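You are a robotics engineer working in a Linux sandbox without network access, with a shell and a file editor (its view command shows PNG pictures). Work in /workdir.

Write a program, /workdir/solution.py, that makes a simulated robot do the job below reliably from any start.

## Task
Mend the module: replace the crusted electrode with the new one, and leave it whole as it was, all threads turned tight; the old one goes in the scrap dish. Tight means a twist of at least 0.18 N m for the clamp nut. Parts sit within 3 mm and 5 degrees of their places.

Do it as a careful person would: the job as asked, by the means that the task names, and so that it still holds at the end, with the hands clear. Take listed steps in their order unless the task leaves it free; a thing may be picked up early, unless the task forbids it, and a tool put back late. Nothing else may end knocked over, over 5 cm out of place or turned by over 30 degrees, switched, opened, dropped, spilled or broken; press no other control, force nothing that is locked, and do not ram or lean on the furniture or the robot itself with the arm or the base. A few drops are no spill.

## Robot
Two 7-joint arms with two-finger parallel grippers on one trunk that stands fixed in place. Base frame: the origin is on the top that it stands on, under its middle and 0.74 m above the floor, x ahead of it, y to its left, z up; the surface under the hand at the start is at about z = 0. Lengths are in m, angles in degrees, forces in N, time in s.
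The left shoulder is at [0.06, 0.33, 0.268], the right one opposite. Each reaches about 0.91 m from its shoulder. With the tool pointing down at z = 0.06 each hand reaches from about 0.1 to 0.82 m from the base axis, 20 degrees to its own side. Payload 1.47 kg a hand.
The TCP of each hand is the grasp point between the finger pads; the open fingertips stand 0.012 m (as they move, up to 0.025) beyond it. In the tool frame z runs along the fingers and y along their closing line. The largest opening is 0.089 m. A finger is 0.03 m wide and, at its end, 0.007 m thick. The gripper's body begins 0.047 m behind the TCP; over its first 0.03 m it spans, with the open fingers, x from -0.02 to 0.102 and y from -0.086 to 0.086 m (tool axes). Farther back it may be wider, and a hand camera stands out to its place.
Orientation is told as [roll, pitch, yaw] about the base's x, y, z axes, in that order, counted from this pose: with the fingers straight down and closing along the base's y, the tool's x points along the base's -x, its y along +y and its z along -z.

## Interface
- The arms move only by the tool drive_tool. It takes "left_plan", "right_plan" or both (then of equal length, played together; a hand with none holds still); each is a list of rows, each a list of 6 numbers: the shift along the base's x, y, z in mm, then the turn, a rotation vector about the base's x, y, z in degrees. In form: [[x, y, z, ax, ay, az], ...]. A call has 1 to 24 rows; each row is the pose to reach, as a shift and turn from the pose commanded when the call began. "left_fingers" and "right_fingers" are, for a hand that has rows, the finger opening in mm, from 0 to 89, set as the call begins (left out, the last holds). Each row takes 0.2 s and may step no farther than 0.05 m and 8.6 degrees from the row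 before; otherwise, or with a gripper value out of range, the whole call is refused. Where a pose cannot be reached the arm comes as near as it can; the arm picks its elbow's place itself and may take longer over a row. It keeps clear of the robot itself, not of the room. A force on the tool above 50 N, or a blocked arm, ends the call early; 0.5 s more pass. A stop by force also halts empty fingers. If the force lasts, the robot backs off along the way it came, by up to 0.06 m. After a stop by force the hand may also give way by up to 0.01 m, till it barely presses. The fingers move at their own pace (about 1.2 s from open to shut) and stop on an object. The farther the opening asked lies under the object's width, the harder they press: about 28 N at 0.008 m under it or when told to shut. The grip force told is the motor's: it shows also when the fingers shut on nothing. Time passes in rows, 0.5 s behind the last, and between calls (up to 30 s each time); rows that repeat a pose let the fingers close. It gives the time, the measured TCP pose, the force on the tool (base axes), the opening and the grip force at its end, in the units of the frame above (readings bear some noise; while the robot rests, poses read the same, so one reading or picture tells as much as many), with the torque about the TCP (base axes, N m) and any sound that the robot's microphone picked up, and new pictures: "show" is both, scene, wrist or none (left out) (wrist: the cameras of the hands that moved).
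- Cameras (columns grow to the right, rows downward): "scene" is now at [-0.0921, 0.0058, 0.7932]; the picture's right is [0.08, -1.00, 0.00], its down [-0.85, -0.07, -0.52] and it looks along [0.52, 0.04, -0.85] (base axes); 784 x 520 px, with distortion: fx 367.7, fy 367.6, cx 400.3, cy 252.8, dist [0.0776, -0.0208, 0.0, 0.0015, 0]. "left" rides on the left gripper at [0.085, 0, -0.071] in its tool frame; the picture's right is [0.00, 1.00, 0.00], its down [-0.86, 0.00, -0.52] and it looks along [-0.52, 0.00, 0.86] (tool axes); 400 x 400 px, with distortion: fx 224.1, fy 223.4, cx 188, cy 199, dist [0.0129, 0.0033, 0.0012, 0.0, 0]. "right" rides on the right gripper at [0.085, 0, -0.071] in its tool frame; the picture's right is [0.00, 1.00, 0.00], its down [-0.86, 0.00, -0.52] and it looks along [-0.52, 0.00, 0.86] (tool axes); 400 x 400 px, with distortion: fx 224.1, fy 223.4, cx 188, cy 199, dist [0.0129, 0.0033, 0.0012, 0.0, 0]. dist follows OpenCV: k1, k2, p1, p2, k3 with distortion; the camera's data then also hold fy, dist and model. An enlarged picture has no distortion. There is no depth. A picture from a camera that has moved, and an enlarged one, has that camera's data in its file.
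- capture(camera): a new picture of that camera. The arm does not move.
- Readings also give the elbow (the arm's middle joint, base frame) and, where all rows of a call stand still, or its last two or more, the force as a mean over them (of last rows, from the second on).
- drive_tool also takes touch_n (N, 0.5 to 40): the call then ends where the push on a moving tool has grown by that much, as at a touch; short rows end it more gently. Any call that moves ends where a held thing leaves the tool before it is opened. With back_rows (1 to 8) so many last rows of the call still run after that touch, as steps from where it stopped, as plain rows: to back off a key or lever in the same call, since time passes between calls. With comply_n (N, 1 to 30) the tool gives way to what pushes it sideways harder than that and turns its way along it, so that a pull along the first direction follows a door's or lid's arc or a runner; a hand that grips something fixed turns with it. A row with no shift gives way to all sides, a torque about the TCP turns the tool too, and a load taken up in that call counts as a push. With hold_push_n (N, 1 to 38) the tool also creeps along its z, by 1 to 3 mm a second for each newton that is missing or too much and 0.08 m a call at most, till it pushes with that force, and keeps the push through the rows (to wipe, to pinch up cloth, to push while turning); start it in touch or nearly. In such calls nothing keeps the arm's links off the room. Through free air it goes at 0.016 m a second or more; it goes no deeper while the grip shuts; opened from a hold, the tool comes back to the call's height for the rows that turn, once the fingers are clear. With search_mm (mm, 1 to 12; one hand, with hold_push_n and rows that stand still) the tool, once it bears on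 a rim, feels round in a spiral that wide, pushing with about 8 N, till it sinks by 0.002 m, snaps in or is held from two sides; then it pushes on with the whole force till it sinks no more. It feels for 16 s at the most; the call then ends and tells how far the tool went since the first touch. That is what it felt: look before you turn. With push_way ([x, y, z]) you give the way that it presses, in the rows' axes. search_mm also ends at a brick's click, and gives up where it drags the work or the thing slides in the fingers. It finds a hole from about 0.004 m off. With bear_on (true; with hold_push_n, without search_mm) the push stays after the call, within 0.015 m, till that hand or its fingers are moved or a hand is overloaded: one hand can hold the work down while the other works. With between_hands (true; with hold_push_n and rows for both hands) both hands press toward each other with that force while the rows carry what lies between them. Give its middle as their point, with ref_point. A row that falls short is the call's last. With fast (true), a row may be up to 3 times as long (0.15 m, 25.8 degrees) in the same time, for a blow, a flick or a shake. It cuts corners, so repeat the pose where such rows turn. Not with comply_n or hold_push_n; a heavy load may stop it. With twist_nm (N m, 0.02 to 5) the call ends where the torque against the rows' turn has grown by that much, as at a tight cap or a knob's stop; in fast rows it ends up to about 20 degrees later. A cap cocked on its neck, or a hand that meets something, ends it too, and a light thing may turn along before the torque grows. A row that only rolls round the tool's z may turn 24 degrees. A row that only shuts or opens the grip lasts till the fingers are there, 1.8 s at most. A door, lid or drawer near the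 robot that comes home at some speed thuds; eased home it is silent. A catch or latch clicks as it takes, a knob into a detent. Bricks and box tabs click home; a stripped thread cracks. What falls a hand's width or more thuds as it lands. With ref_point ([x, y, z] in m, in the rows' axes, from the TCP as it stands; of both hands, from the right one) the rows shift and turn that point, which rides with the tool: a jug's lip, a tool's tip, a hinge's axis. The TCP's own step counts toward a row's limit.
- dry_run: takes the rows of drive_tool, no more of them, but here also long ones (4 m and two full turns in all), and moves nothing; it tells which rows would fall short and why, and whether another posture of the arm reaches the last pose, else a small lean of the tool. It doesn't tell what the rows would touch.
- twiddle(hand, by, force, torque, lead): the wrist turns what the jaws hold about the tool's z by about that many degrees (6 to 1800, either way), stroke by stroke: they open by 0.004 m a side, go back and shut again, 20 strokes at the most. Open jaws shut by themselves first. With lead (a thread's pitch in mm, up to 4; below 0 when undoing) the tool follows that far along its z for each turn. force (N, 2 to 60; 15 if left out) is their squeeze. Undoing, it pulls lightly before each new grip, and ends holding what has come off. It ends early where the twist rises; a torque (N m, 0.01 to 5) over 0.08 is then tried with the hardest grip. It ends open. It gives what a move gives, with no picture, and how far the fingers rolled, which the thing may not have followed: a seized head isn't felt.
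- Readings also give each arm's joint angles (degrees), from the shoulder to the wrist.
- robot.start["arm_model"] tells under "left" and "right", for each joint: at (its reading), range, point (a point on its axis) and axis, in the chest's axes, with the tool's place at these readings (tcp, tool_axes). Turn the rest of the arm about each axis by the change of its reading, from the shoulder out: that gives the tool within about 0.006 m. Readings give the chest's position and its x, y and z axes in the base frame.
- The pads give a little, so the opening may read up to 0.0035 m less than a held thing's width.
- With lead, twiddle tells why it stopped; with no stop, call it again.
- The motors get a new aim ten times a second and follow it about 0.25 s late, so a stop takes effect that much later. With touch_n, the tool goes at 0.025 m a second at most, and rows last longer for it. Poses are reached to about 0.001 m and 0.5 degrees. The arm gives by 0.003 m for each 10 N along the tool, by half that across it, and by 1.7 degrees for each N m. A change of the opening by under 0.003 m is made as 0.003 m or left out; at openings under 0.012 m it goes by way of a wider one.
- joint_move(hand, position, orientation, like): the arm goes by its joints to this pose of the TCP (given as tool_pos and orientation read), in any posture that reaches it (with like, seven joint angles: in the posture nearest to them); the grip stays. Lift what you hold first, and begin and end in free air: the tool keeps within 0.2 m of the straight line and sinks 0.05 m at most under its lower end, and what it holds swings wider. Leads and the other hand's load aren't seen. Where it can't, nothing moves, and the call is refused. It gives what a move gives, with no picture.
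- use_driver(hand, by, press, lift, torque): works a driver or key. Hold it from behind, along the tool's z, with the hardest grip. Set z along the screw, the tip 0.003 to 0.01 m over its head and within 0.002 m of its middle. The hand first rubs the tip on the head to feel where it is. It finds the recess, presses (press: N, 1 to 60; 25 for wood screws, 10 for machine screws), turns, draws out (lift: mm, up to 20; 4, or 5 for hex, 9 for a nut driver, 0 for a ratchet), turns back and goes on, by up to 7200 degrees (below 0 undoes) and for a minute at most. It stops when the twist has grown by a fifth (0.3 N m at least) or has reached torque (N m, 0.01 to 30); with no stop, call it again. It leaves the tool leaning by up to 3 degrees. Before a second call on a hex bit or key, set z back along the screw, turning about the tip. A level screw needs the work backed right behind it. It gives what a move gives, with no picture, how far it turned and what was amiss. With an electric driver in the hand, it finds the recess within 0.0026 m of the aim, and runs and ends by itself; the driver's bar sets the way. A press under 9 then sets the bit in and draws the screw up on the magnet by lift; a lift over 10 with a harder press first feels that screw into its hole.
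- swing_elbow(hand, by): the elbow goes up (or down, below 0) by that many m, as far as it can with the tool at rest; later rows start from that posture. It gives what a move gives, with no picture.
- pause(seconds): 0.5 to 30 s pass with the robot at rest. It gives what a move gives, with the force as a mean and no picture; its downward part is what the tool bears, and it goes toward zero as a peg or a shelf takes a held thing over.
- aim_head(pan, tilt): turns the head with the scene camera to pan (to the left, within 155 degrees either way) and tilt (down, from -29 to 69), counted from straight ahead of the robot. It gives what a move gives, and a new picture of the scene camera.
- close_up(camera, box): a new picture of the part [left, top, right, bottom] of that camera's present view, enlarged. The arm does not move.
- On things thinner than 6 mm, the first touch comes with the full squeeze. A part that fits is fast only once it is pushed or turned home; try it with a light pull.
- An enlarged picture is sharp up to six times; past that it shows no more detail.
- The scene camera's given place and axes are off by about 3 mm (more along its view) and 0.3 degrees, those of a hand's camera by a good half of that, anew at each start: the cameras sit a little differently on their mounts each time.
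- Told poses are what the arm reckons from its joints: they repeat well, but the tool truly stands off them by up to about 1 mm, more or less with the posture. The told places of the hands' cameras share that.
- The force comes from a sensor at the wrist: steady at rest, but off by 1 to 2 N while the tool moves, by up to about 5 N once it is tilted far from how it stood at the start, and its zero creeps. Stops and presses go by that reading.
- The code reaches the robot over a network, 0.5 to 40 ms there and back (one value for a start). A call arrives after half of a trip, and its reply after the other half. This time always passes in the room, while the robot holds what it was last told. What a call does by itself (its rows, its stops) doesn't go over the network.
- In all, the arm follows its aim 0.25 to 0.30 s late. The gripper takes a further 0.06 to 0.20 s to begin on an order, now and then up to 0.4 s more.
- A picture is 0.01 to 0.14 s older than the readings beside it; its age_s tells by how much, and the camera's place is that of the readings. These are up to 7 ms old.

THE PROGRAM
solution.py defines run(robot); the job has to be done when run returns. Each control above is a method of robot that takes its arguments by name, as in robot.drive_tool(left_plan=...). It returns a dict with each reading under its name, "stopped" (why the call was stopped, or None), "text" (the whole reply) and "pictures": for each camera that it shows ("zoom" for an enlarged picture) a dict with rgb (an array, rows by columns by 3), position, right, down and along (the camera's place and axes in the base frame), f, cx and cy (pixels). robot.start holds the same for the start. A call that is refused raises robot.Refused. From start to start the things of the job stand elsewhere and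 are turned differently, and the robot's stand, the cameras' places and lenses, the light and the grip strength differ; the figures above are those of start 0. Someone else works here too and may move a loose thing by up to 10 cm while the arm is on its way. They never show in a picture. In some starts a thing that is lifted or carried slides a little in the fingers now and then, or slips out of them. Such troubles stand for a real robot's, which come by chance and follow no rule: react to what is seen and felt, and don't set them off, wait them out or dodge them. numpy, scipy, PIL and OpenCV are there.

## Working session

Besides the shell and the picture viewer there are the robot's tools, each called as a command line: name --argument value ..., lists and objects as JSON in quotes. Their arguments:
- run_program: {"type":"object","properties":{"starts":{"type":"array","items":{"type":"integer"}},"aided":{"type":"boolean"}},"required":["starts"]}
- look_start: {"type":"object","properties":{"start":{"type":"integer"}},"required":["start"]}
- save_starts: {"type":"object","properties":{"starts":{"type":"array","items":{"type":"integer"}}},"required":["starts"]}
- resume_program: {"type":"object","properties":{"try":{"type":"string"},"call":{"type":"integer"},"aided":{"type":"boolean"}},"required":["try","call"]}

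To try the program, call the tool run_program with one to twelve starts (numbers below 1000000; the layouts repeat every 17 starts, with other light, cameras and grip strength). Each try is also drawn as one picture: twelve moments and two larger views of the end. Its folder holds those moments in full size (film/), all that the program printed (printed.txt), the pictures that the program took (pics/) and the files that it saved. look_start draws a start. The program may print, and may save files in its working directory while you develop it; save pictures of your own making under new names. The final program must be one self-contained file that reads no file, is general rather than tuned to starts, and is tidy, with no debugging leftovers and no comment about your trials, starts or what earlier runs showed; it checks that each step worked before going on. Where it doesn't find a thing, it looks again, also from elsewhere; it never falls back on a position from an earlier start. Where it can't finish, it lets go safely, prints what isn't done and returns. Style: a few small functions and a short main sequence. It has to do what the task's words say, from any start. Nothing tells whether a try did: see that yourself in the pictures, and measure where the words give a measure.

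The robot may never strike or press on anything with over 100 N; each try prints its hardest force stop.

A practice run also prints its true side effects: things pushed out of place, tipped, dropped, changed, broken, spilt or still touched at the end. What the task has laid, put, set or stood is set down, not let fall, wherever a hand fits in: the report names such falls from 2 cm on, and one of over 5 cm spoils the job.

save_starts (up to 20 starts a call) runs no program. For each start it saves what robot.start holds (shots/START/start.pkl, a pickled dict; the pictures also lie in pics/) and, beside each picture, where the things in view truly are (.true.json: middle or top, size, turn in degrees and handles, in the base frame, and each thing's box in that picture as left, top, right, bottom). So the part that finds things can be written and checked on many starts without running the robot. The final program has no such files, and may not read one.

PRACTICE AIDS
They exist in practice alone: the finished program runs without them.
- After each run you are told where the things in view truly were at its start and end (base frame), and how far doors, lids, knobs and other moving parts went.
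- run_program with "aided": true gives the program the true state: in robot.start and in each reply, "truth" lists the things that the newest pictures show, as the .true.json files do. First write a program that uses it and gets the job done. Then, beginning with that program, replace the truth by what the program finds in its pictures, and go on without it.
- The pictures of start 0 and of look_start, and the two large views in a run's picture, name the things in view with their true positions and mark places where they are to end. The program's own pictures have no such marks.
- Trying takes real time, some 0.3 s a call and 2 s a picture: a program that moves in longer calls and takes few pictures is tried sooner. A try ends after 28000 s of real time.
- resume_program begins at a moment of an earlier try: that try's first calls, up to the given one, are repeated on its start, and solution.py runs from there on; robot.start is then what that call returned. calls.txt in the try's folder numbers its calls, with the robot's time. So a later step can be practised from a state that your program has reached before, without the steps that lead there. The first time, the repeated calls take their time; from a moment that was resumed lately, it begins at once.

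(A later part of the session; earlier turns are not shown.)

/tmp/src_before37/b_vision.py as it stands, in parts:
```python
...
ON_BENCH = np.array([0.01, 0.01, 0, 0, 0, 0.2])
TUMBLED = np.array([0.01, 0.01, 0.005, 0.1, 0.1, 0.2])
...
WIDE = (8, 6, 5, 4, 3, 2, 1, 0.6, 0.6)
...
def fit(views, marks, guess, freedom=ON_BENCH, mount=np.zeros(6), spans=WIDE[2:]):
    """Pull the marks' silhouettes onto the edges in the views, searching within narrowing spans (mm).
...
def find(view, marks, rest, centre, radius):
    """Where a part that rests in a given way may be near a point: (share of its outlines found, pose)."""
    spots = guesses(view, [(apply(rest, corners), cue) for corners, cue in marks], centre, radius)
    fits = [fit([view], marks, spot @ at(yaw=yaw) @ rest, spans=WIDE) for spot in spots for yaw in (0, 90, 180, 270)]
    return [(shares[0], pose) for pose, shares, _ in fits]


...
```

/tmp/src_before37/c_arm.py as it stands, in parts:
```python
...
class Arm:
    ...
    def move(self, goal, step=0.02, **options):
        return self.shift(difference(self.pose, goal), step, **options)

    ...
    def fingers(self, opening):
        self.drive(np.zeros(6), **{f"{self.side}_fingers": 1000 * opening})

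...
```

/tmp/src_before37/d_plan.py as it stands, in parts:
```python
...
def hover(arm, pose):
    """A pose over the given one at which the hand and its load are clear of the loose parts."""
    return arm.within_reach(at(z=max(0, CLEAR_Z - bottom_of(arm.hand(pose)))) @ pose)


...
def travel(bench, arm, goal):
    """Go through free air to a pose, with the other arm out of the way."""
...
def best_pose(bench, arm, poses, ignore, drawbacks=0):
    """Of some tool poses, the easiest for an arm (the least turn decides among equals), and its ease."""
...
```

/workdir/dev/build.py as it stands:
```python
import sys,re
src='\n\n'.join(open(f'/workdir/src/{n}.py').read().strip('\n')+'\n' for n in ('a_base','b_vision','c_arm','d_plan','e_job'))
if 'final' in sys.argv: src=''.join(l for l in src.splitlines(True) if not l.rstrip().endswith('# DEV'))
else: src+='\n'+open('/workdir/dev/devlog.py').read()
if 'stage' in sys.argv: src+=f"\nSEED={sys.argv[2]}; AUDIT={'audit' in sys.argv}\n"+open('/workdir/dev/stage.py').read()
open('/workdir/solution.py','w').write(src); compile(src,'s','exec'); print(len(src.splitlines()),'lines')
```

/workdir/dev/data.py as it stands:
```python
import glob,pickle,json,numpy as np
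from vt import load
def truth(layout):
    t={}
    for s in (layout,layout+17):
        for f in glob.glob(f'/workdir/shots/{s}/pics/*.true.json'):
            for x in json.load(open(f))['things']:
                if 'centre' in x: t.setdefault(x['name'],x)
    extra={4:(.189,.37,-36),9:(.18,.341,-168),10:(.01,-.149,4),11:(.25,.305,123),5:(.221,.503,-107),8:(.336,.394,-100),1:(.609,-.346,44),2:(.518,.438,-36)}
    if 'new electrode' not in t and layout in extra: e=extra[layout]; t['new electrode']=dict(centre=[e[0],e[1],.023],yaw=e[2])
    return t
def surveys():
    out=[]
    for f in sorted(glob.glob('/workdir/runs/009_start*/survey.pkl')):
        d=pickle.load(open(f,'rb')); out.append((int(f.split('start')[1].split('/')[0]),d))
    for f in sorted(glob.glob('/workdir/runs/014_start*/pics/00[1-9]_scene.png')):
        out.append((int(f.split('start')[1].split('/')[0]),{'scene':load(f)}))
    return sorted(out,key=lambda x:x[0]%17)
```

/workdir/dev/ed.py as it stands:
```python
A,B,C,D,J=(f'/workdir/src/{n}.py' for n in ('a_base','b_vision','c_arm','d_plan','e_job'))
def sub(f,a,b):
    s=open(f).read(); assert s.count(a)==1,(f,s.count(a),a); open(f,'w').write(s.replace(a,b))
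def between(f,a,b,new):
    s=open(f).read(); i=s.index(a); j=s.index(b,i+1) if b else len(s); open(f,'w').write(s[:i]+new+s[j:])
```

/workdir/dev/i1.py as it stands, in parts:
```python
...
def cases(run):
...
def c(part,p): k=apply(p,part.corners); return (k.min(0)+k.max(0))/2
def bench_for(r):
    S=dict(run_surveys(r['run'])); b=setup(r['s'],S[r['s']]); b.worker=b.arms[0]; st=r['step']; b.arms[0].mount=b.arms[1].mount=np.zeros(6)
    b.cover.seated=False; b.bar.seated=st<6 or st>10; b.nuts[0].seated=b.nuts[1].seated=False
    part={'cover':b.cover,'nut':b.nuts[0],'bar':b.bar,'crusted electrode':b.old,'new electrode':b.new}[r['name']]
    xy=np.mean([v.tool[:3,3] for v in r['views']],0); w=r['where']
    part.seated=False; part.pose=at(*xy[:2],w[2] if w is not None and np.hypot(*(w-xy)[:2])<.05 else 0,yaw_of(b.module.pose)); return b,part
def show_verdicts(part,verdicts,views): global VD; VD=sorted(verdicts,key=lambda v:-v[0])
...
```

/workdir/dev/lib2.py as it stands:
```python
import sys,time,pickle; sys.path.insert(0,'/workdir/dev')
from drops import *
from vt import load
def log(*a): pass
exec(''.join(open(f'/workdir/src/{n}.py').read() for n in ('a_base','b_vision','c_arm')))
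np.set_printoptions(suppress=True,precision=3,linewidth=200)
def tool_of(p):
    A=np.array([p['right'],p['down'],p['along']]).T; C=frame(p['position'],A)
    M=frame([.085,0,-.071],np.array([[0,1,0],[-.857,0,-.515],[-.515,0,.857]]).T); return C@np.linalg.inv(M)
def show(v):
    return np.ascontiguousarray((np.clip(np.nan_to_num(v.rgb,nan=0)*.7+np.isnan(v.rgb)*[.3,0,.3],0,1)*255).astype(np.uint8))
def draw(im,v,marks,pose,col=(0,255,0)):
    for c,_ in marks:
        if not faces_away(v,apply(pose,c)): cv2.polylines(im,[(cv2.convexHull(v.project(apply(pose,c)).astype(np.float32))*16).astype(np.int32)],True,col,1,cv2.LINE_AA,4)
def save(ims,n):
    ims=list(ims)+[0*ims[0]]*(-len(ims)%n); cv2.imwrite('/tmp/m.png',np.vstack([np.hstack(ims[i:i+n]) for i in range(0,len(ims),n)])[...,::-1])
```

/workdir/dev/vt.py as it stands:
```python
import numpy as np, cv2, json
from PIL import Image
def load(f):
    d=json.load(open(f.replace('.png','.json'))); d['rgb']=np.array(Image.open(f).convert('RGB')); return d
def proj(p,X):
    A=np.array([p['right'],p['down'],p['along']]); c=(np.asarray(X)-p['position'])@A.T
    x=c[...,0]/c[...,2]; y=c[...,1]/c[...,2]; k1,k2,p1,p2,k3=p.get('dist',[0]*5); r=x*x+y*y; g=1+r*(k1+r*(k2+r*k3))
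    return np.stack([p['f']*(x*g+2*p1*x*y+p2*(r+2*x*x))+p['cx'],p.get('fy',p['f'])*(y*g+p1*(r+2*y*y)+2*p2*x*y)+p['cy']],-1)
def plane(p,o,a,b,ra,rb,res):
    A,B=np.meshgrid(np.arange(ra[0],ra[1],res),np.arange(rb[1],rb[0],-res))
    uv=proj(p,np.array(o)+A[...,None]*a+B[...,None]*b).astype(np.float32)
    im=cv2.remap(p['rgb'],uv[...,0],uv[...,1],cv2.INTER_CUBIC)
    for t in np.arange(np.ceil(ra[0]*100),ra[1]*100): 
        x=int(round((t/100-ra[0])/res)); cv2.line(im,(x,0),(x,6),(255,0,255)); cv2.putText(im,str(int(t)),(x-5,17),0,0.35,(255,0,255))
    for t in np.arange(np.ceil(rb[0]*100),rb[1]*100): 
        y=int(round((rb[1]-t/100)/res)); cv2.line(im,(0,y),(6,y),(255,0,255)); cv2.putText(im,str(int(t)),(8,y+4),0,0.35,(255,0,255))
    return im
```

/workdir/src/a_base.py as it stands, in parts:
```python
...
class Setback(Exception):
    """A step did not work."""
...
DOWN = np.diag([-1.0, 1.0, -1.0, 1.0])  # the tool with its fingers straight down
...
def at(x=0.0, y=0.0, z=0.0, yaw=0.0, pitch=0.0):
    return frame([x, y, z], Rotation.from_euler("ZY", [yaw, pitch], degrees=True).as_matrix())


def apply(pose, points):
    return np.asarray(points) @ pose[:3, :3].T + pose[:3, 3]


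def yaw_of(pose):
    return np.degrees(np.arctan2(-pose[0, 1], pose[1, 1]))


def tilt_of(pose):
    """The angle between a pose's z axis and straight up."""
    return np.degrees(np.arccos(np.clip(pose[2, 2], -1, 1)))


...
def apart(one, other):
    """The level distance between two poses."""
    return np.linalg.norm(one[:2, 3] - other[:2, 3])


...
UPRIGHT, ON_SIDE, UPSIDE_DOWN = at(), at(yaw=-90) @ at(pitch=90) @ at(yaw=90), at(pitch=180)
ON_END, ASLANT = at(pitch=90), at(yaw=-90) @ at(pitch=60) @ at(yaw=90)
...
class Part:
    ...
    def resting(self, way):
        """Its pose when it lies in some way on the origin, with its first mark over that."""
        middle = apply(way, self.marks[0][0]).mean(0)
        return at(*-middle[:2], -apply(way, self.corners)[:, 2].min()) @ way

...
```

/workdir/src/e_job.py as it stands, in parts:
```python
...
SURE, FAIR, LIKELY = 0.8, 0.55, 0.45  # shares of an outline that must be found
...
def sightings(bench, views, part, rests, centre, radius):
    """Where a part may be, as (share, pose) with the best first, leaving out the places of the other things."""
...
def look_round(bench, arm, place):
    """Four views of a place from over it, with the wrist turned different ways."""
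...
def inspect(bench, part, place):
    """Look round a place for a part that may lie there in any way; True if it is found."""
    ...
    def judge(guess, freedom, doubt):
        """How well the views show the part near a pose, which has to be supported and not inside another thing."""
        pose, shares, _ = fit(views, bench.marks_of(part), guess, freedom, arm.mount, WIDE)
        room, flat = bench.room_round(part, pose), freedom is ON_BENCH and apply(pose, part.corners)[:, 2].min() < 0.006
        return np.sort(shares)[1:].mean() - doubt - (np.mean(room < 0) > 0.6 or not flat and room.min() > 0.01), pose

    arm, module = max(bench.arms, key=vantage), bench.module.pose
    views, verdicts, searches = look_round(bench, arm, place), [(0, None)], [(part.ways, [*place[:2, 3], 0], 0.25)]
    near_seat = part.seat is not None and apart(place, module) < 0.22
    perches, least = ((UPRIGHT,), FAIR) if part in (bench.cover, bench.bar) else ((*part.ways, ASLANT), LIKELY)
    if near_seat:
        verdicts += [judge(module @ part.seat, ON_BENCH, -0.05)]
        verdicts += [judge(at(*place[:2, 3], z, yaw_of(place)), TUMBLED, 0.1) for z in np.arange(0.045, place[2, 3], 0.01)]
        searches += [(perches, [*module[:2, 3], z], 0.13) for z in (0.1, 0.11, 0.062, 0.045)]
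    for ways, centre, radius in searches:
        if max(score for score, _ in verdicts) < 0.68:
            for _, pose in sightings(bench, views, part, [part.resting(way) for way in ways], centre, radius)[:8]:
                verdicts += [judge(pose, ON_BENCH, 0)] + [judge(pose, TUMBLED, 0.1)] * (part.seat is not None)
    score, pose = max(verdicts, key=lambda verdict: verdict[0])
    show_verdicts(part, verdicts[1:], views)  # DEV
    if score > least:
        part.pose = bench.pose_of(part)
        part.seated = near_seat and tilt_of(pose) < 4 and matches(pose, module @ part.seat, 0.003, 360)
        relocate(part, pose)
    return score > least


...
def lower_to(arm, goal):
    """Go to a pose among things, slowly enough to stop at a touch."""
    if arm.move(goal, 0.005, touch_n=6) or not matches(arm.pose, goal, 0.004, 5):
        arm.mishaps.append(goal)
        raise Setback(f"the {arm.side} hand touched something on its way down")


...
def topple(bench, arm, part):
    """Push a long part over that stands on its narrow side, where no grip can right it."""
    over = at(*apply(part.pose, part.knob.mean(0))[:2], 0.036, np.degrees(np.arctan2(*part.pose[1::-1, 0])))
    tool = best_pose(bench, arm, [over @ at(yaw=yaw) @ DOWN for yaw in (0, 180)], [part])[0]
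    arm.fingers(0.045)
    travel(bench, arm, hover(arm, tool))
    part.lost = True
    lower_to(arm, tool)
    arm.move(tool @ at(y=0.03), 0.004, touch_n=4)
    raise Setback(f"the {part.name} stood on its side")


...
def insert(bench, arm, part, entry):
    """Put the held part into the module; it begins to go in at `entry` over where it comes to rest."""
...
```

```bash
cd /workdir; cat > /tmp/e2.py <<'E'
import sys; sys.path.insert(0,'/workdir/dev')
from ed import *
between(J,'''    arm, module = max(bench.arms, key=vantage), bench.module.pose''','''    score, pose = max(verdicts''','''    arm, module, long = max(bench.arms, key=vantage), bench.module.pose, part in (bench.cover, bench.bar)
    views, verdicts, searches = look_round(bench, arm, place), [(0, None)], [(part.ways, [*place[:2, 3], 0], 0.25)]
    near_seat = part.seat is not None and apart(place, module) < 0.22
    perches, least = ((UPRIGHT,), FAIR) if long else ((*part.ways, ASLANT), LIKELY)
    if near_seat:
        below = [at(*place[:2, 3], z, yaw_of(place)) for z in np.arange(0.045, place[2, 3], 0.01)]
        verdicts += [judge(module @ part.seat, ON_BENCH, -0.05)]
        verdicts += [judge(pose, TUMBLED, -0.08 if part is bench.bar else 0.1) for pose in below]  # a stud may fill a hole
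        searches += [(perches, [*module[:2, 3], z], 0.13) for z in (0.1, 0.11, 0.062, 0.045)]
    for ways, centre, radius in searches:
        if max(score for score, _ in verdicts) < 0.68:
            for _, pose in sightings(bench, views, part, [part.resting(way) for way in ways], centre, radius)[:8]:
                verdicts += [judge(pose, ON_BENCH, 0)]
                if long:
                    pose = fit(views, part.marks, pose, 3 * TUMBLED, spans=np.geomspace(24, 6, 10))[0]  # it may lean
                if part.seat is not None:
                    verdicts += [judge(pose, TUMBLED, 0.1)]
''')
E
python3 /tmp/e2.py; cd dev; cat > i4.py <<'E'
from i1 import *
import off
n={}
for run in sys.argv[2:]:
  for r in cases(run):
    if r['name'] not in sys.argv[1].split(','): continue
    k=r['s'],r['name']; n[k]=n.get(k,0)+1
    if n[k]>2: continue
    b,part=bench_for(r); off.look_round=lambda *a: r['views']; t0=time.time(); P=part.pose
    ok=inspect(b,part,part.pose); t=min(r['truth'],key=lambda t:np.linalg.norm(t['centre'][:2]-(c(part,part.pose) if ok else P[:3,3])[:2]))
    e=1000*(c(part,part.pose)-t['centre']); VD=off.show_verdicts.__globals__['VD']
    print(r['id'],r['name'][:7],'truth z %.3f tilt %d d %.2f|'%(t['centre'][2],t['tilt'],np.hypot(*(P[:2,3]-t['centre'][:2]))),('err %s tilt %.0f seated %d'%(e.round(0),tilt_of(part.pose),part.seated) if ok else 'none'),['%.2f/%.0f/%.0f'%(s,tilt_of(p),1000*np.linalg.norm(c(part,p)-t['centre'])) for s,p in VD[:4]],'%.0fs'%(time.time()-t0),flush=True)
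E
(python3 i4.py bar,cover 036 030 > /tmp/i2a.txt 2>&1 &) ; timeout 570 python3 i4.py bar,cover 029 034 > /tmp/i2b.txt 2>&1; cat /tmp/i2a.txt /tmp/i2b.txt
```

```text
609@70 cover truth z 0.101 tilt 0 d 0.00| err [-0.  1. -1.] tilt 0 seated 1 ['0.89/0/1', '0.64/4/8', '0.61/4/7', '0.58/7/5'] 0s
609@432 bar truth z 0.051 tilt 180 d 0.04| err [-0.  1. -0.] tilt 0 seated 0 ['0.89/0/1', '0.89/0/1', '0.79/2/1', '0.79/2/1'] 56s
610@77 cover truth z 0.101 tilt 0 d 0.00| err [-0.  0. -1.] tilt 0 seated 1 ['0.74/0/1', '0.60/0/1', '0.60/0/1'] 0s
611@69 cover truth z 0.101 tilt 0 d 0.00| err [-1.  1. -1.] tilt 0 seated 1 ['0.91/0/2', '0.75/2/3', '0.74/2/4', '0.74/2/3'] 0s
613@341 bar truth z 0.006 tilt 0 d 0.14| err [ 1. -1. -0.] tilt 0 seated 0 ['0.80/0/1', '0.80/0/1', '0.54/0/6', '0.54/0/6'] 21s
614@78 cover truth z 0.101 tilt 0 d 0.00| err [ 1. -1. -1.] tilt 0 seated 1 ['0.79/0/1', '0.63/0/1', '0.63/0/1'] 0s
614@393 bar truth z 0.033 tilt 16 d 0.12| none ['0.52/16/5', '0.52/16/5', '0.32/0/30', '0.32/0/30'] 60s
615@415 bar truth z 0.006 tilt 0 d 0.17| err [2. 0. 0.] tilt 0 seated 0 ['0.76/0/2', '0.76/0/2', '0.45/36/5', '0.45/36/5'] 22s
616@385 bar truth z 0.117 tilt 8 d 0.00| err [-0.  0.  0.] tilt 7 seated 0 ['0.59/7/1', '0.56/5/3', '0.47/7/10', '0.42/7/13'] 48s
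622@72 cover truth z 0.101 tilt 0 d 0.00| err [-1. -2. -1.] tilt 0 seated 1 ['0.90/0/2', '0.74/1/2', '0.73/1/3', '0.71/1/2'] 0s
623@336 bar truth z 0.010 tilt 90 d 0.11| err [ 0. -0.  4.] tilt 99 seated 0 ['0.60/99/4', '0.60/99/4', '0.59/90/1', '0.58/88/26'] 44s
578@347 bar truth z 0.105 tilt 0 d 0.00| err [-0. -0. -1.] tilt 0 seated 1 ['0.81/0/1', '0.81/0/1', '0.80/0/1', '0.71/0/0'] 0s
578@1035 cover truth z 0.055 tilt 0 d 0.08| err [ 0.  0. -0.] tilt 0 seated 0 ['0.82/0/0', '0.82/0/0', '0.26/0/266', '0.23/90/366'] 23s
579@1083 cover truth z 0.055 tilt 0 d 0.00| err [-0.  1. -0.] tilt 0 seated 0 ['0.83/0/1', '0.83/0/1', '-0.21/0/2', '-0.21/0/2'] 21s
582@62 cover truth z 0.101 tilt 0 d 0.00| err [-1.  0. -1.] tilt 0 seated 1 ['0.72/0/1', '0.58/0/1', '0.58/0/1'] 0s
583@64 cover truth z 0.101 tilt 0 d 0.00| err [ 0.  0. -1.] tilt 0 seated 1 ['0.73/0/1', '0.60/0/1', '0.60/0/1'] 0s
590@60 cover truth z 0.101 tilt 0 d 0.00| err [ 0.  0. -1.] tilt 0 seated 1 ['0.73/0/1', '0.58/0/1', '0.57/0/1', '0.57/0/1'] 0s
590@447 bar truth z 0.105 tilt 0 d 0.00| err [ 0.  0. -1.] tilt 0 seated 1 ['0.79/0/1', '0.79/1/1', '0.72/1/1', '0.67/0/0'] 0s
592@57 cover truth z 0.101 tilt 0 d 0.00| err [-0.  0. -1.] tilt 0 seated 1 ['0.98/0/1', '0.74/4/8', '0.73/4/8', '0.73/4/8'] 0s
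594@59 cover truth z 0.101 tilt 0 d 0.00| err [-1.  0. -1.] tilt 0 seated 1 ['0.85/0/1', '0.72/2/4', '0.71/2/3', '0.71/2/3'] 0s
594@498 bar truth z 0.051 tilt 0 d 0.04| err [-0. -0. -0.] tilt 0 seated 0 ['0.80/0/0', '0.80/0/0', '0.64/12/1', '0.64/12/1'] 47s
561@328 bar truth z 0.105 tilt 0 d 0.00| err [ 0. -0. -1.] tilt 2 seated 1 ['0.75/2/1', '0.75/2/1', '0.74/1/1', '0.70/0/0'] 0s
561@1018 cover truth z 0.055 tilt 0 d 0.00| err [ 0. -1. -0.] tilt 0 seated 0 ['0.58/0/1', '0.58/0/1', '0.27/0/141', '0.24/0/106'] 65s
566@521 bar truth z 0.006 tilt 180 d 0.10| err [ 1. -0. -0.] tilt 0 seated 0 ['0.79/0/1', '0.79/0/1', '0.76/2/1', '0.72/6/2'] 22s
567@484 bar truth z 0.006 tilt 0 d 0.00| err [ 0.  0. -0.] tilt 0 seated 0 ['0.72/0/0', '0.72/0/0', '0.48/90/18', '0.25/90/239'] 22s
569@470 bar truth z 0.006 tilt 0 d 0.00| err [ 0.  1. -0.] tilt 0 seated 0 ['0.71/0/1', '0.71/0/1', '0.28/90/19', '0.26/90/230'] 23s
570@348 bar truth z 0.105 tilt 0 d 0.00| err [ 0. -0. -1.] tilt 0 seated 1 ['0.76/0/1', '0.76/0/1', '0.76/0/1', '0.68/0/0'] 1s
572@66 cover truth z 0.101 tilt 0 d 0.00| err [-1. -0. -1.] tilt 0 seated 1 ['0.70/0/1', '0.53/0/1', '0.52/0/1', '0.52/0/1'] 0s
574@72 cover truth z 0.028 tilt 90 d 0.23| err [  13. -209.   -0.] tilt 90 seated 0 ['0.59/90/210', '0.53/0/274', '0.53/0/274', '0.53/0/274'] 62s
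574@331 cover truth z 0.028 tilt 90 d 0.06| err [-8. -6. -0.] tilt 90 seated 0 ['0.66/90/9', '0.43/90/101', '-0.38/90/9', '-0.55/96/101'] 24s
595@354 bar truth z 0.006 tilt 180 d 0.13| err [-1.  1. -0.] tilt 0 seated 0 ['0.89/0/1', '0.89/0/1', '0.70/12/2', '0.70/12/2'] 17s
596@330 bar truth z 0.105 tilt 0 d 0.00| err [ 0. -0. -1.] tilt 1 seated 0 ['0.65/1/1', '0.65/1/1', '0.50/0/1', '0.50/0/1'] 45s
597@409 bar truth z 0.010 tilt 90 d 0.13| err [-0. -1. -0.] tilt 90 seated 0 ['0.59/90/1', '0.42/90/11', '0.33/11/147', '0.31/2/152'] 45s
600@378 bar truth z 0.105 tilt 0 d 0.00| err [ 0. -0. -0.] tilt 1 seated 0 ['0.84/1/1', '0.84/1/1', '0.60/0/1', '0.60/0/1'] 25s
603@76 cover truth z 0.055 tilt 0 d 0.01| err [ 0. -0. -0.] tilt 0 seated 0 ['0.74/0/0', '0.74/0/0', '0.20/0/232', '-0.36/0/2'] 22s
604@66 cover truth z 0.101 tilt 0 d 0.00| err [ 1. -1. -1.] tilt 0 seated 1 ['0.76/0/1', '0.63/0/1', '0.61/0/1', '0.61/0/1'] 0s
604@109 cover truth z 0.055 tilt 0 d 0.03| err [ 2. -0. -0.] tilt 0 seated 0 ['0.76/0/2', '0.76/0/2', '-0.23/0/2', '-0.23/0/2'] 23s
604@581 bar truth z 0.006 tilt 180 d 0.12| err [ 1. -0. -0.] tilt 0 seated 0 ['0.84/0/1', '0.84/0/1', '0.74/6/2', '0.74/6/2'] 17s
606@60 cover truth z 0.101 tilt 0 d 0.00| err [-0.  0. -1.] tilt 0 seated 1 ['0.90/0/1', '0.74/0/2', '0.74/0/1', '0.70/1/3'] 0s
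606@416 bar truth z 0.006 tilt 0 d 0.14| err [-1. -0. -0.] tilt 0 seated 0 ['0.64/0/1', '0.64/0/1', '0.49/18/2', '0.49/18/2'] 45s
```

```bash
cd /workdir/dev; cat > i3.py <<'E'
from i1 import *
for r in cases('036'):
    if r['id'] not in('614@393',): continue
    b,part=bench_for(r); V=r['views']; t=r['truth'][0]; print(t); module=b.module.pose
    def fmt(p,s): return '%.2f/%.0f/%.0f'%(np.sort(s)[1:].mean(),tilt_of(p),1000*np.linalg.norm(c(part,p)-t['centre']))
    def unroll(p):
        x,y,z=p[:3,0]; return at(*p[:3,3],np.degrees(np.arctan2(y,x)),-np.degrees(np.arcsin(z)))
    F=lambda p,fr,sp: fit(V,part.marks,p,fr,np.zeros(6),sp)
    for z in (0,.025):
        hits=[h for v in V for h in find(v,part.marks,at(),[*module[:2,3],z],.2)]
        hits.sort(key=lambda h:-h[0]); seen=[]
        for s,p in hits:
            if any(apart(p,q)<.004 for q in seen) or np.linalg.norm(c(part,p)-t['centre'])>.05: continue
            seen.append(p)
            if len(seen)>4: break
            out=[]
            for sp in (np.geomspace(24,6,10),np.geomspace(24,6,16),np.geomspace(30,8,12)):
                q=F(p,3*TUMBLED,sp)[0]; a=F(q,TUMBLED,WIDE); u=F(unroll(q),TUMBLED,WIDE); q2=F(unroll(q),3*TUMBLED,sp)[0]; u2=F(unroll(q2),TUMBLED,WIDE)
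                out+=[fmt(*a[:2]),fmt(*u[:2]),fmt(*u2[:2]),'|']
            print(z,'%.2f %.0f'%(s,1000*np.linalg.norm(c(part,p)-t['centre'])),*out)
    break
E
python3 i3.py
```

```text
{'centre': [0.329, 0.298, 0.033], 'yaw': 56.0, 'tilt': 16}
0 0.65 37 0.42/23/26 0.42/18/26 0.66/14/5 | 0.29/63/11 0.62/8/11 0.66/13/5 | 0.65/14/5 0.66/14/5 0.65/13/5 |
0 0.52 30 0.66/13/5 0.66/14/5 0.66/14/5 | 0.65/14/5 0.66/14/5 0.89/17/1 | 0.40/6/6 0.38/6/6 0.65/13/5 |
0 0.03 41 0.10/25/39 0.10/7/44 0.14/24/43 | 0.13/112/40 0.05/18/27 0.28/30/49 | 0.22/30/38 0.22/26/37 0.16/19/41 |
0.025 0.59 7 0.62/8/11 0.62/8/11 0.66/14/5 | 0.66/14/5 0.65/14/5 0.89/17/1 | 0.58/16/8 0.58/13/7 0.65/13/5 |
0.025 0.39 8 0.34/13/18 0.28/7/17 0.28/7/17 | 0.34/14/15 0.34/12/15 0.33/12/15 | 0.34/9/17 0.30/7/17 0.28/7/18 |
0.025 0.02 9 0.17/23/26 0.17/15/25 0.22/22/38 | 0.20/29/29 0.19/21/29 0.23/27/49 | 0.13/122/46 0.17/24/47 0.20/16/39 |
```

```bash
cd /workdir; cat > /tmp/e3.py <<'E'
import sys; sys.path.insert(0,'/workdir/dev')
from ed import *
sub(J,'''    arm, module, long = max(bench.arms, key=vantage), bench.module.pose, part in (bench.cover, bench.bar)''','''    arm, module = max(bench.arms, key=vantage), bench.module.pose''')
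sub(J,'''FAIR) if long else''','''FAIR) if part in (bench.cover, bench.bar) else''')
between(J,'''                verdicts += [judge(pose, ON_BENCH, 0)]
''','''    score, pose = max(verdicts''','''                verdicts += [judge(pose, ON_BENCH, 0)] + [judge(pose, TUMBLED, 0.1)] * (part.seat is not None)
                if part is bench.bar and tilt_of(pose) < 5:
                    leaning = fit(views, part.marks, pose, 3 * TUMBLED, spans=np.geomspace(24, 6, 16))[0]
                    verdicts += [judge(leaning, TUMBLED, 0.06)]
''')
between(J,'''    over = at(*apply(part.pose, part.knob.mean(0))[:2], 0.036''','''    raise Setback(f"the {part.name} stood on its side")''','''    over = at(*apply(part.pose, part.knob.mean(0))[:2], 0.039, np.degrees(np.arctan2(*part.pose[1::-1, 0])))
    sides = [over @ at(y=y, yaw=yaw) @ DOWN for y in (-0.028, 0.028) for yaw in range(0, 360, 90)]
    tool = best_pose(bench, arm, sides, [part])[0]
    arm.fingers(0)
    travel(bench, arm, hover(arm, tool))
    part.lost = True
    lower_to(arm, tool)
    arm.move(at(*1.1 * (over - tool)[:2, 3]) @ tool, 0.004, touch_n=4)
''')
E
python3 /tmp/e3.py; python3 dev/build.py final; cd dev; cat > /tmp/t.py <<'E'
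import sys; sys.path.insert(0,'/workdir/dev')
E
sed -i "s/if n\[k\]>2: continue/if n[k]>2 or ONLY and str(r['s']) not in ONLY: continue/; s/^n={}/import os; n={}; ONLY=os.environ.get('ONLY','').split()/" i4.py; ONLY="614 616" python3 i4.py bar 036
```

```text
1600 lines
614@393 bar truth z 0.033 tilt 16 d 0.12| err [ 0. -3.  5.] tilt 14 seated 0 ['0.59/14/5', '0.59/14/5', '0.32/0/30', '0.32/0/30'] 49s
616@385 bar truth z 0.117 tilt 8 d 0.00| err [-0.  0.  0.] tilt 7 seated 0 ['0.59/7/1', '0.56/5/3', '0.47/7/10', '0.42/7/13'] 46s
```

run_program --starts '[629,630,631,632,633,634,635,636,637,638,639,640]'

```text
start 629: the program ran to its end; ended at 871 s after 490 calls; force stops 0; side effects: none; picture: runs/037_start629/film.png
truly, at the start (base frame, m): electrode module middle [0.478, -0.039, 0.061], turned 167.0 degrees; sodium electrode middle [0.533, -0.051, 0.076], turned 167.0 degrees; new electrode middle [0.732, 0.093, 0.023], turned -27.0 degrees; chloride electrode middle [0.478, -0.039, 0.076], turned 167.0 degrees; calcium electrode middle [0.451, -0.033, 0.076], turned 167.0 degrees; reference electrode middle [0.424, -0.027, 0.076], turned 167.0 degrees; clamp bar middle [0.478, -0.039, 0.105], turned 167.0 degrees; clamp nut middle [0.564, -0.058, 0.119], turned 167.0 degrees; clamp nut middle [0.392, -0.02, 0.119], turned 167.0 degrees; electrode cover middle [0.478, -0.039, 0.1], turned 167.0 degrees; crusted electrode middle [0.506, -0.045, 0.076], turned 167.0 degrees; dish top [0.226, -0.074, 0.004], turned 142.0 degrees; module leaflet middle [0.558, -0.283, 0.133], turned -166.0 degrees; scrap dish middle [0.226, -0.074, 0.013], turned 142.0 degrees
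truly, at the end (base frame, m): electrode module middle [0.478, -0.039, 0.061], turned 167.0 degrees; sodium electrode middle [0.532, -0.051, 0.076], turned 167.0 degrees; new electrode middle [0.505, -0.045, 0.076], turned -13.0 degrees; chloride electrode middle [0.478, -0.039, 0.076], turned 167.0 degrees; calcium electrode middle [0.45, -0.032, 0.076], turned 167.0 degrees; reference electrode middle [0.423, -0.026, 0.076], turned 167.0 degrees; clamp bar middle [0.477, -0.039, 0.105], turned 167.0 degrees; clamp nut middle [0.563, -0.058, 0.119], turned -35.0 degrees; clamp nut middle [0.392, -0.019, 0.119], turned -155.0 degrees; electrode cover middle [0.478, -0.039, 0.1], turned 167.0 degrees; crusted electrode middle [0.224, -0.075, 0.027], turned -173.0 degrees; dish top [0.226, -0.075, 0.004], turned 142.0 degrees; module leaflet middle [0.558, -0.283, 0.133], turned -166.0 degrees

start 630: the program ran to its end; ended at 886 s after 485 calls; force stops 0; side effects: none; picture: runs/037_start630/film.png
truly, at the start (base frame, m): electrode module middle [0.6, -0.156, 0.061], turned 110.0 degrees; sodium electrode middle [0.62, -0.208, 0.076], turned 110.0 degrees; new electrode middle [0.609, -0.346, 0.023], turned 44.0 degrees; chloride electrode middle [0.6, -0.156, 0.076], turned 110.0 degrees; calcium electrode middle [0.591, -0.129, 0.076], turned 110.0 degrees; reference electrode middle [0.581, -0.103, 0.076], turned 110.0 degrees; clamp bar middle [0.6, -0.155, 0.105], turned 110.0 degrees; clamp nut middle [0.631, -0.238, 0.119], turned 110.0 degrees; clamp nut middle [0.57, -0.073, 0.119], turned 110.0 degrees; electrode cover middle [0.6, -0.156, 0.1], turned 110.0 degrees; crusted electrode middle [0.61, -0.182, 0.076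], turned 110.0 degrees; dish top [0.556, 0.083, 0.004], turned -12.0 degrees; module leaflet middle [0.416, -0.205, 0.133], turned 92.0 degrees; scrap dish middle [0.556, 0.083, 0.013], turned -12.0 degrees
truly, at the end (base frame, m): electrode module middle [0.6, -0.156, 0.061], turned 110.0 degrees; sodium electrode middle [0.62, -0.208, 0.076], turned 109.0 degrees; new electrode middle [0.61, -0.182, 0.076], turned 111.0 degrees; chloride electrode middle [0.6, -0.156, 0.076], turned 110.0 degrees; calcium electrode middle [0.59, -0.129, 0.076], turned 110.0 degrees; reference electrode middle [0.581, -0.103, 0.076], turned 110.0 degrees; clamp bar middle [0.601, -0.156, 0.105], turned 110.0 degrees; clamp nut middle [0.631, -0.238, 0.119], turned -66.0 degrees; clamp nut middle [0.57, -0.073, 0.119], turned -95.0 degrees; electrode cover middle [0.6, -0.156, 0.1], turned 110.0 degrees; crusted electrode middle [0.557, 0.082, 0.027], turned 124.0 degrees; dish top [0.556, 0.083, 0.004], turned -12.0 degrees; module leaflet middle [0.416, -0.205, 0.133], turned 92.0 degrees

start 631: the program ran to its end; ended at 931 s after 518 calls; force stops 1, the hardest at 50 N; side effects: none; picture: runs/037_start631/film.png
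truly, at the start (base frame, m): electrode module middle [0.342, 0.414, 0.061], turned 166.0 degrees; sodium electrode middle [0.396, 0.4, 0.076], turned 166.0 degrees; new electrode middle [0.518, 0.438, 0.023], turned -36.0 degrees; chloride electrode middle [0.342, 0.414, 0.076], turned 166.0 degrees; calcium electrode middle [0.314, 0.421, 0.076], turned 166.0 degrees; reference electrode middle [0.287, 0.427, 0.076], turned 166.0 degrees; clamp bar middle [0.342, 0.414, 0.105], turned 166.0 degrees; clamp nut middle [0.427, 0.392, 0.119], turned 166.0 degrees; clamp nut middle [0.256, 0.435, 0.119], turned 166.0 degrees; electrode cover middle [0.342, 0.414, 0.1], turned 166.0 degrees; crusted electrode middle [0.369, 0.407, 0.076], turned 166.0 degrees; dish top [0.259, 0.161, 0.004], turned -178.0 degrees; module leaflet middle [0.521, 0.004, 0.133], turned -138.0 degrees; scrap dish middle [0.259, 0.161, 0.013], turned -178.0 degrees
truly, at the end (base frame, m): electrode module middle [0.341, 0.413, 0.061], turned 166.0 degrees; sodium electrode middle [0.395, 0.4, 0.076], turned 165.0 degrees; new electrode middle [0.368, 0.407, 0.076], turned -14.0 degrees; chloride electrode middle [0.341, 0.413, 0.076], turned 166.0 degrees; calcium electrode middle [0.314, 0.42, 0.076], turned 166.0 degrees; reference electrode middle [0.287, 0.427, 0.076], turned 166.0 degrees; clamp bar middle [0.341, 0.414, 0.105], turned 166.0 degrees; clamp nut middle [0.426, 0.392, 0.119], turned -21.0 degrees; clamp nut middle [0.256, 0.435, 0.119], turned -96.0 degrees; electrode cover middle [0.341, 0.413, 0.1], turned 166.0 degrees; crusted electrode middle [0.268, 0.16, 0.027], turned -178.0 degrees; dish top [0.26, 0.16, 0.004], turned -178.0 degrees

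start 632: the program ran to its end; ended at 933 s after 510 calls; force stops 0; side effects: none; picture: runs/037_start632/film.png
truly, at the start (base frame, m): electrode module middle [0.585, -0.004, 0.061], turned 148.0 degrees; sodium electrode middle [0.632, -0.034, 0.076], turned 148.0 degrees; new electrode middle [0.745, 0.125, 0.023], turned -98.0 degrees; chloride electrode middle [0.585, -0.004, 0.076], turned 148.0 degrees; calcium electrode middle [0.561, 0.011, 0.076], turned 148.0 degrees; reference electrode middle [0.538, 0.026, 0.076], turned 148.0 degrees; clamp bar middle [0.585, -0.004, 0.105], turned 148.0 degrees; clamp nut middle [0.659, -0.051, 0.119], turned 148.0 degrees; clamp nut middle [0.51, 0.043, 0.119], turned 148.0 degrees; electrode cover middle [0.585, -0.004, 0.1], turned 148.0 degrees; crusted electrode middle [0.608, -0.019, 0.076], turned 148.0 degrees; dish top [0.295, 0.094, 0.004], turned -69.0 degrees; module leaflet middle [0.546, -0.279, 0.133], turned -169.0 degrees; scrap dish middle [0.295, 0.094, 0.013], turned -69.0 degrees
truly, at the end (base frame, m): electrode module middle [0.584, -0.005, 0.061], turned 147.0 degrees; sodium electrode middle [0.631, -0.035, 0.076], turned 147.0 degrees; new electrode middle [0.607, -0.02, 0.076], turned 148.0 degrees; chloride electrode middle [0.583, -0.005, 0.076], turned 147.0 degrees; calcium electrode middle [0.56, 0.011, 0.076], turned 147.0 degrees; reference electrode middle [0.537, 0.026, 0.076], turned 147.0 degrees; clamp bar middle [0.584, -0.005, 0.105], turned 148.0 degrees; clamp nut middle [0.658, -0.052, 0.119], turned -65.0 degrees; clamp nut middle [0.51, 0.043, 0.119], turned -50.0 degrees; electrode cover middle [0.584, -0.005, 0.1], turned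 147.0 degrees; crusted electrode middle [0.297, 0.094, 0.027], turned 156.0 degrees; dish top [0.295, 0.095, 0.004], turned -69.0 degrees; module leaflet middle [0.546, -0.279, 0.133], turned -169.0 degrees

start 633: the program ran to its end; ended at 944 s after 520 calls; force stops 0; side effects: none; picture: runs/037_start633/film.png
truly, at the start (base frame, m): electrode module middle [0.209, 0.074, 0.061], turned -142.0 degrees; sodium electrode middle [0.253, 0.108, 0.076], turned -142.0 degrees; new electrode middle [0.189, 0.37, 0.023], turned -36.0 degrees; chloride electrode middle [0.209, 0.074, 0.076], turned -142.0 degrees; calcium electrode middle [0.187, 0.057, 0.076], turned -142.0 degrees; reference electrode middle [0.164, 0.04, 0.076], turned -142.0 degrees; clamp bar middle [0.209, 0.074, 0.105], turned -142.0 degrees; clamp nut middle [0.279, 0.128, 0.119], turned -142.0 degrees; clamp nut middle [0.139, 0.02, 0.119], turned -142.0 degrees; electrode cover middle [0.209, 0.074, 0.1], turned -142.0 degrees; crusted electrode middle [0.231, 0.091, 0.076], turned -142.0 degrees; dish top [0.202, -0.192, 0.004], turned -83.0 degrees; module leaflet middle [0.497, 0.09, 0.133], turned -82.0 degrees; scrap dish middle [0.202, -0.192, 0.013], turned -83.0 degrees
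truly, at the end (base frame, m): electrode module middle [0.208, 0.074, 0.061], turned -142.0 degrees; sodium electrode middle [0.252, 0.109, 0.076], turned -142.0 degrees; new electrode middle [0.23, 0.092, 0.076], turned 38.0 degrees; chloride electrode middle [0.208, 0.075, 0.076], turned -142.0 degrees; calcium electrode middle [0.186, 0.058, 0.076], turned -142.0 degrees; reference electrode middle [0.164, 0.04, 0.076], turned -142.0 degrees; clamp bar middle [0.209, 0.075, 0.105], turned -142.0 degrees; clamp nut middle [0.278, 0.129, 0.119], turned -84.0 degrees; clamp nut middle [0.139, 0.02, 0.119], turned -27.0 degrees; electrode cover middle [0.208, 0.074, 0.1], turned -142.0 degrees; crusted electrode middle [0.201, -0.179, 0.027], turned -83.0 degrees; dish top [0.202, -0.192, 0.004], turned -83.0 degrees; module leaflet middle [0.497, 0.09, 0.133], turned -82.0 degrees; black electrode plate middle [0.29, -0.427, 0.038], turned -90.0 degrees

start 634: the program ran to its end; ended at 911 s after 493 calls; force stops 0; side effects: none; picture: runs/037_start634/film.png
truly, at the start (base frame, m): electrode module middle [0.387, 0.332, 0.061], turned -152.0 degrees; sodium electrode middle [0.436, 0.358, 0.076], turned -152.0 degrees; new electrode middle [0.221, 0.503, 0.023], turned -107.0 degrees; chloride electrode middle [0.387, 0.332, 0.076], turned -152.0 degrees; calcium electrode middle [0.362, 0.319, 0.076], turned -152.0 degrees; reference electrode middle [0.337, 0.306, 0.076], turned -152.0 degrees; clamp bar middle [0.387, 0.332, 0.105], turned -152.0 degrees; clamp nut middle [0.465, 0.373, 0.119], turned -152.0 degrees; clamp nut middle [0.309, 0.291, 0.119], turned -152.0 degrees; electrode cover middle [0.387, 0.332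, 0.1], turned -152.0 degrees; crusted electrode middle [0.412, 0.345, 0.076], turned -152.0 degrees; dish top [0.168, 0.116, 0.004], turned 168.0 degrees; module leaflet middle [0.413, -0.001, 0.133], turned -129.0 degrees; scrap dish middle [0.168, 0.116, 0.013], turned 168.0 degrees
truly, at the end (base frame, m): electrode module middle [0.386, 0.332, 0.061], turned -152.0 degrees; sodium electrode middle [0.435, 0.357, 0.076], turned -152.0 degrees; new electrode middle [0.41, 0.344, 0.076], turned -152.0 degrees; chloride electrode middle [0.386, 0.332, 0.076], turned -154.0 degrees; calcium electrode middle [0.361, 0.319, 0.076], turned -152.0 degrees; reference electrode middle [0.336, 0.306, 0.076], turned -153.0 degrees; clamp bar middle [0.386, 0.331, 0.105], turned -153.0 degrees; clamp nut middle [0.464, 0.372, 0.119], turned 69.0 degrees; clamp nut middle [0.307, 0.291, 0.119], turned 81.0 degrees; electrode cover middle [0.386, 0.332, 0.1], turned -152.0 degrees; crusted electrode middle [0.178, 0.111, 0.027], turned -148.0 degrees; dish top [0.168, 0.115, 0.004], turned 168.0 degrees

start 635: the simulator could not run this start; take another

start 636: the program ran to its end; ended at 829 s after 469 calls; force stops 0; side effects: none; picture: runs/037_start636/film.png
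truly, at the start (base frame, m): electrode module middle [0.457, 0.087, 0.061], turned 171.0 degrees; sodium electrode middle [0.512, 0.078, 0.076], turned 171.0 degrees; new electrode middle [0.741, 0.162, 0.023], turned -174.0 degrees; chloride electrode middle [0.457, 0.087, 0.076], turned 171.0 degrees; calcium electrode middle [0.429, 0.091, 0.076], turned 171.0 degrees; reference electrode middle [0.401, 0.096, 0.076], turned 171.0 degrees; clamp bar middle [0.457, 0.087, 0.105], turned 171.0 degrees; clamp nut middle [0.544, 0.073, 0.119], turned 171.0 degrees; clamp nut middle [0.37, 0.101, 0.119], turned 171.0 degrees; electrode cover middle [0.457, 0.087, 0.1], turned 171.0 degrees; crusted electrode middle [0.484, 0.083, 0.076], turned 171.0 degrees; dish top [0.161, 0.083, 0.004], turned 163.0 degrees; module leaflet middle [0.418, -0.18, 0.133], turned 161.0 degrees; scrap dish middle [0.161, 0.083, 0.013], turned 163.0 degrees
truly, at the end (base frame, m): electrode module middle [0.456, 0.087, 0.061], turned 171.0 degrees; sodium electrode middle [0.512, 0.078, 0.076], turned 172.0 degrees; new electrode middle [0.484, 0.083, 0.076], turned 171.0 degrees; chloride electrode middle [0.456, 0.087, 0.076], turned 171.0 degrees; calcium electrode middle [0.429, 0.092, 0.076], turned 171.0 degrees; reference electrode middle [0.401, 0.096, 0.076], turned 171.0 degrees; clamp bar middle [0.456, 0.087, 0.105], turned 171.0 degrees; clamp nut middle [0.543, 0.074, 0.119], turned -8.0 degrees; clamp nut middle [0.37, 0.101, 0.119], turned -150.0 degrees; electrode cover middle [0.456, 0.087, 0.1], turned 171.0 degrees; crusted electrode middle [0.174, 0.079, 0.027], turned 163.0 degrees; dish top [0.161, 0.083, 0.004], turned 163.0 degrees; module leaflet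 middle [0.418, -0.18, 0.133], turned 161.0 degrees

start 637: the program ran to its end; ended at 915 s after 497 calls; force stops 0; side effects: none; picture: runs/037_start637/film.png
truly, at the start (base frame, m): electrode module middle [0.276, 0.19, 0.061], turned -157.0 degrees; sodium electrode middle [0.328, 0.212, 0.076], turned -157.0 degrees; new electrode middle [0.336, 0.394, 0.023], turned -100.0 degrees; chloride electrode middle [0.276, 0.19, 0.076], turned -157.0 degrees; calcium electrode middle [0.251, 0.179, 0.076], turned -157.0 degrees; reference electrode middle [0.225, 0.168, 0.076], turned -157.0 degrees; clamp bar middle [0.276, 0.19, 0.105], turned -157.0 degrees; clamp nut middle [0.357, 0.224, 0.119], turned -157.0 degrees; clamp nut middle [0.196, 0.155, 0.119], turned -157.0 degrees; electrode cover middle [0.276, 0.19, 0.1], turned -157.0 degrees; crusted electrode middle [0.302, 0.201, 0.076], turned -157.0 degrees; dish top [0.144, -0.028, 0.004], turned -158.0 degrees; module leaflet middle [0.466, -0.047, 0.133], turned -146.0 degrees; scrap dish middle [0.144, -0.028, 0.013], turned -158.0 degrees
truly, at the end (base frame, m): electrode module middle [0.276, 0.19, 0.061], turned -157.0 degrees; sodium electrode middle [0.328, 0.212, 0.076], turned -157.0 degrees; new electrode middle [0.302, 0.201, 0.076], turned -157.0 degrees; chloride electrode middle [0.276, 0.19, 0.076], turned -157.0 degrees; calcium electrode middle [0.25, 0.179, 0.076], turned -157.0 degrees; reference electrode middle [0.225, 0.168, 0.076], turned -157.0 degrees; clamp bar middle [0.276, 0.19, 0.105], turned -157.0 degrees; clamp nut middle [0.357, 0.224, 0.119], turned -38.0 degrees; clamp nut middle [0.195, 0.155, 0.119], turned -31.0 degrees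; electrode cover middle [0.276, 0.19, 0.1], turned -157.0 degrees; crusted electrode middle [0.143, -0.029, 0.027], turned -159.0 degrees; dish top [0.145, -0.028, 0.004], turned -158.0 degrees

start 638: the program ran to its end; ended at 929 s after 512 calls; force stops 0; side effects: none; picture: runs/037_start638/film.png
truly, at the start (base frame, m): electrode module middle [0.279, 0.176, 0.061], turned -102.0 degrees; sodium electrode middle [0.291, 0.231, 0.076], turned -102.0 degrees; new electrode middle [0.18, 0.341, 0.023], turned -168.0 degrees; chloride electrode middle [0.279, 0.176, 0.076], turned -102.0 degrees; calcium electrode middle [0.273, 0.148, 0.076], turned -102.0 degrees; reference electrode middle [0.268, 0.121, 0.076], turned -102.0 degrees; clamp bar middle [0.279, 0.176, 0.105], turned -102.0 degrees; clamp nut middle [0.298, 0.262, 0.119], turned -102.0 degrees; clamp nut middle [0.261, 0.09, 0.119], turned -102.0 degrees; electrode cover middle [0.279, 0.176, 0.1], turned -102.0 degrees; crusted electrode middle [0.285, 0.203, 0.076], turned -102.0 degrees; dish top [0.226, -0.174, 0.004], turned -119.0 degrees; module leaflet middle [0.515, 0.025, 0.133], turned -97.0 degrees; scrap dish middle [0.226, -0.174, 0.013], turned -119.0 degrees
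truly, at the end (base frame, m): electrode module middle [0.278, 0.176, 0.061], turned -102.0 degrees; sodium electrode middle [0.29, 0.231, 0.076], turned -102.0 degrees; new electrode middle [0.284, 0.203, 0.076], turned -102.0 degrees; chloride electrode middle [0.278, 0.176, 0.076], turned -102.0 degrees; calcium electrode middle [0.272, 0.149, 0.076], turned -102.0 degrees; reference electrode middle [0.266, 0.122, 0.076], turned -102.0 degrees; clamp bar middle [0.279, 0.177, 0.105], turned -102.0 degrees; clamp nut middle [0.297, 0.262, 0.119], turned 83.0 degrees; clamp nut middle [0.259, 0.09, 0.119], turned 52.0 degrees; electrode cover middle [0.278, 0.176, 0.1], turned -102.0 degrees; crusted electrode middle [0.226, -0.173, 0.027], turned -120.0 degrees; dish top [0.226, -0.174, 0.004], turned -119.0 degrees

start 639: the program ran to its end; ended at 977 s after 515 calls; force stops 1, the hardest at 50 N; side effects: none; picture: runs/037_start639/film.png
truly, at the start (base frame, m): electrode module middle [0.237, 0.072, 0.061], turned -127.0 degrees; sodium electrode middle [0.27, 0.117, 0.076], turned -127.0 degrees; new electrode middle [0.01, -0.149, 0.023], turned 4.0 degrees; chloride electrode middle [0.237, 0.072, 0.076], turned -127.0 degrees; calcium electrode middle [0.22, 0.049, 0.076], turned -127.0 degrees; reference electrode middle [0.204, 0.027, 0.076], turned -127.0 degrees; clamp bar middle [0.237, 0.072, 0.105], turned -127.0 degrees; clamp nut middle [0.29, 0.142, 0.119], turned -127.0 degrees; clamp nut middle [0.185, 0.001, 0.119], turned -127.0 degrees; electrode cover middle [0.237, 0.072, 0.1], turned -127.0 degrees; crusted electrode middle [0.254, 0.094, 0.076], turned -127.0 degrees; dish top [0.221, -0.215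, 0.004], turned -85.0 degrees; module leaflet middle [0.512, -0.109, 0.133], turned -93.0 degrees; scrap dish middle [0.221, -0.215, 0.013], turned -85.0 degrees
truly, at the end (base frame, m): electrode module middle [0.237, 0.072, 0.061], turned -127.0 degrees; sodium electrode middle [0.27, 0.118, 0.076], turned -127.0 degrees; new electrode middle [0.253, 0.095, 0.076], turned -127.0 degrees; chloride electrode middle [0.236, 0.072, 0.076], turned -127.0 degrees; calcium electrode middle [0.22, 0.05, 0.076], turned -127.0 degrees; reference electrode middle [0.203, 0.027, 0.076], turned -127.0 degrees; clamp bar middle [0.237, 0.072, 0.105], turned -127.0 degrees; clamp nut middle [0.289, 0.143, 0.119], turned 117.0 degrees; clamp nut middle [0.184, 0.001, 0.119], turned -64.0 degrees; electrode cover middle [0.237, 0.072, 0.1], turned -127.0 degrees; crusted electrode middle [0.22, -0.216, 0.027], turned -129.0 degrees; dish top [0.221, -0.215, 0.004], turned -85.0 degrees; module leaflet middle [0.512, -0.109, 0.133], turned -93.0 degrees

start 640: the program ran to its end; ended at 889 s after 518 calls; force stops 0; side effects: none; picture: runs/037_start640/film.png
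truly, at the start (base frame, m): electrode module middle [0.235, 0.104, 0.061], turned -125.0 degrees; sodium electrode middle [0.267, 0.149, 0.076], turned -125.0 degrees; new electrode middle [0.25, 0.305, 0.023], turned 123.0 degrees; chloride electrode middle [0.235, 0.104, 0.076], turned -125.0 degrees; calcium electrode middle [0.218, 0.081, 0.076], turned -125.0 degrees; reference electrode middle [0.202, 0.058, 0.076], turned -125.0 degrees; clamp bar middle [0.235, 0.104, 0.105], turned -125.0 degrees; clamp nut middle [0.286, 0.175, 0.119], turned -125.0 degrees; clamp nut middle [0.184, 0.032, 0.119], turned -125.0 degrees; electrode cover middle [0.235, 0.104, 0.1], turned -125.0 degrees; crusted electrode middle [0.251, 0.127, 0.076], turned -125.0 degrees; dish top [0.203, -0.178, 0.004], turned -71.0 degrees; module leaflet middle [0.515, 0.218, 0.133], turned -88.0 degrees; scrap dish middle [0.203, -0.178, 0.013], turned -71.0 degrees
truly, at the end (base frame, m): electrode module middle [0.234, 0.104, 0.061], turned -126.0 degrees; sodium electrode middle [0.266, 0.15, 0.076], turned -126.0 degrees; new electrode middle [0.25, 0.127, 0.076], turned 54.0 degrees; chloride electrode middle [0.234, 0.104, 0.076], turned -126.0 degrees; calcium electrode middle [0.217, 0.081, 0.076], turned -126.0 degrees; reference electrode middle [0.201, 0.059, 0.076], turned -126.0 degrees; clamp bar middle [0.233, 0.104, 0.105], turned -126.0 degrees; clamp nut middle [0.285, 0.175, 0.119], turned 45.0 degrees; clamp nut middle [0.183, 0.032, 0.119], turned -108.0 degrees; electrode cover middle [0.234, 0.104, 0.1], turned -126.0 degrees; crusted electrode middle [0.201, -0.18, 0.027], turned -116.0 degrees; dish top [0.203, -0.179, 0.004], turned -71.0 degrees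; module leaflet middle [0.515, 0.218, 0.133], turned -88.0 degrees; black electrode plate middle [0.29, -0.427, 0.038], turned -90.0 degrees
```

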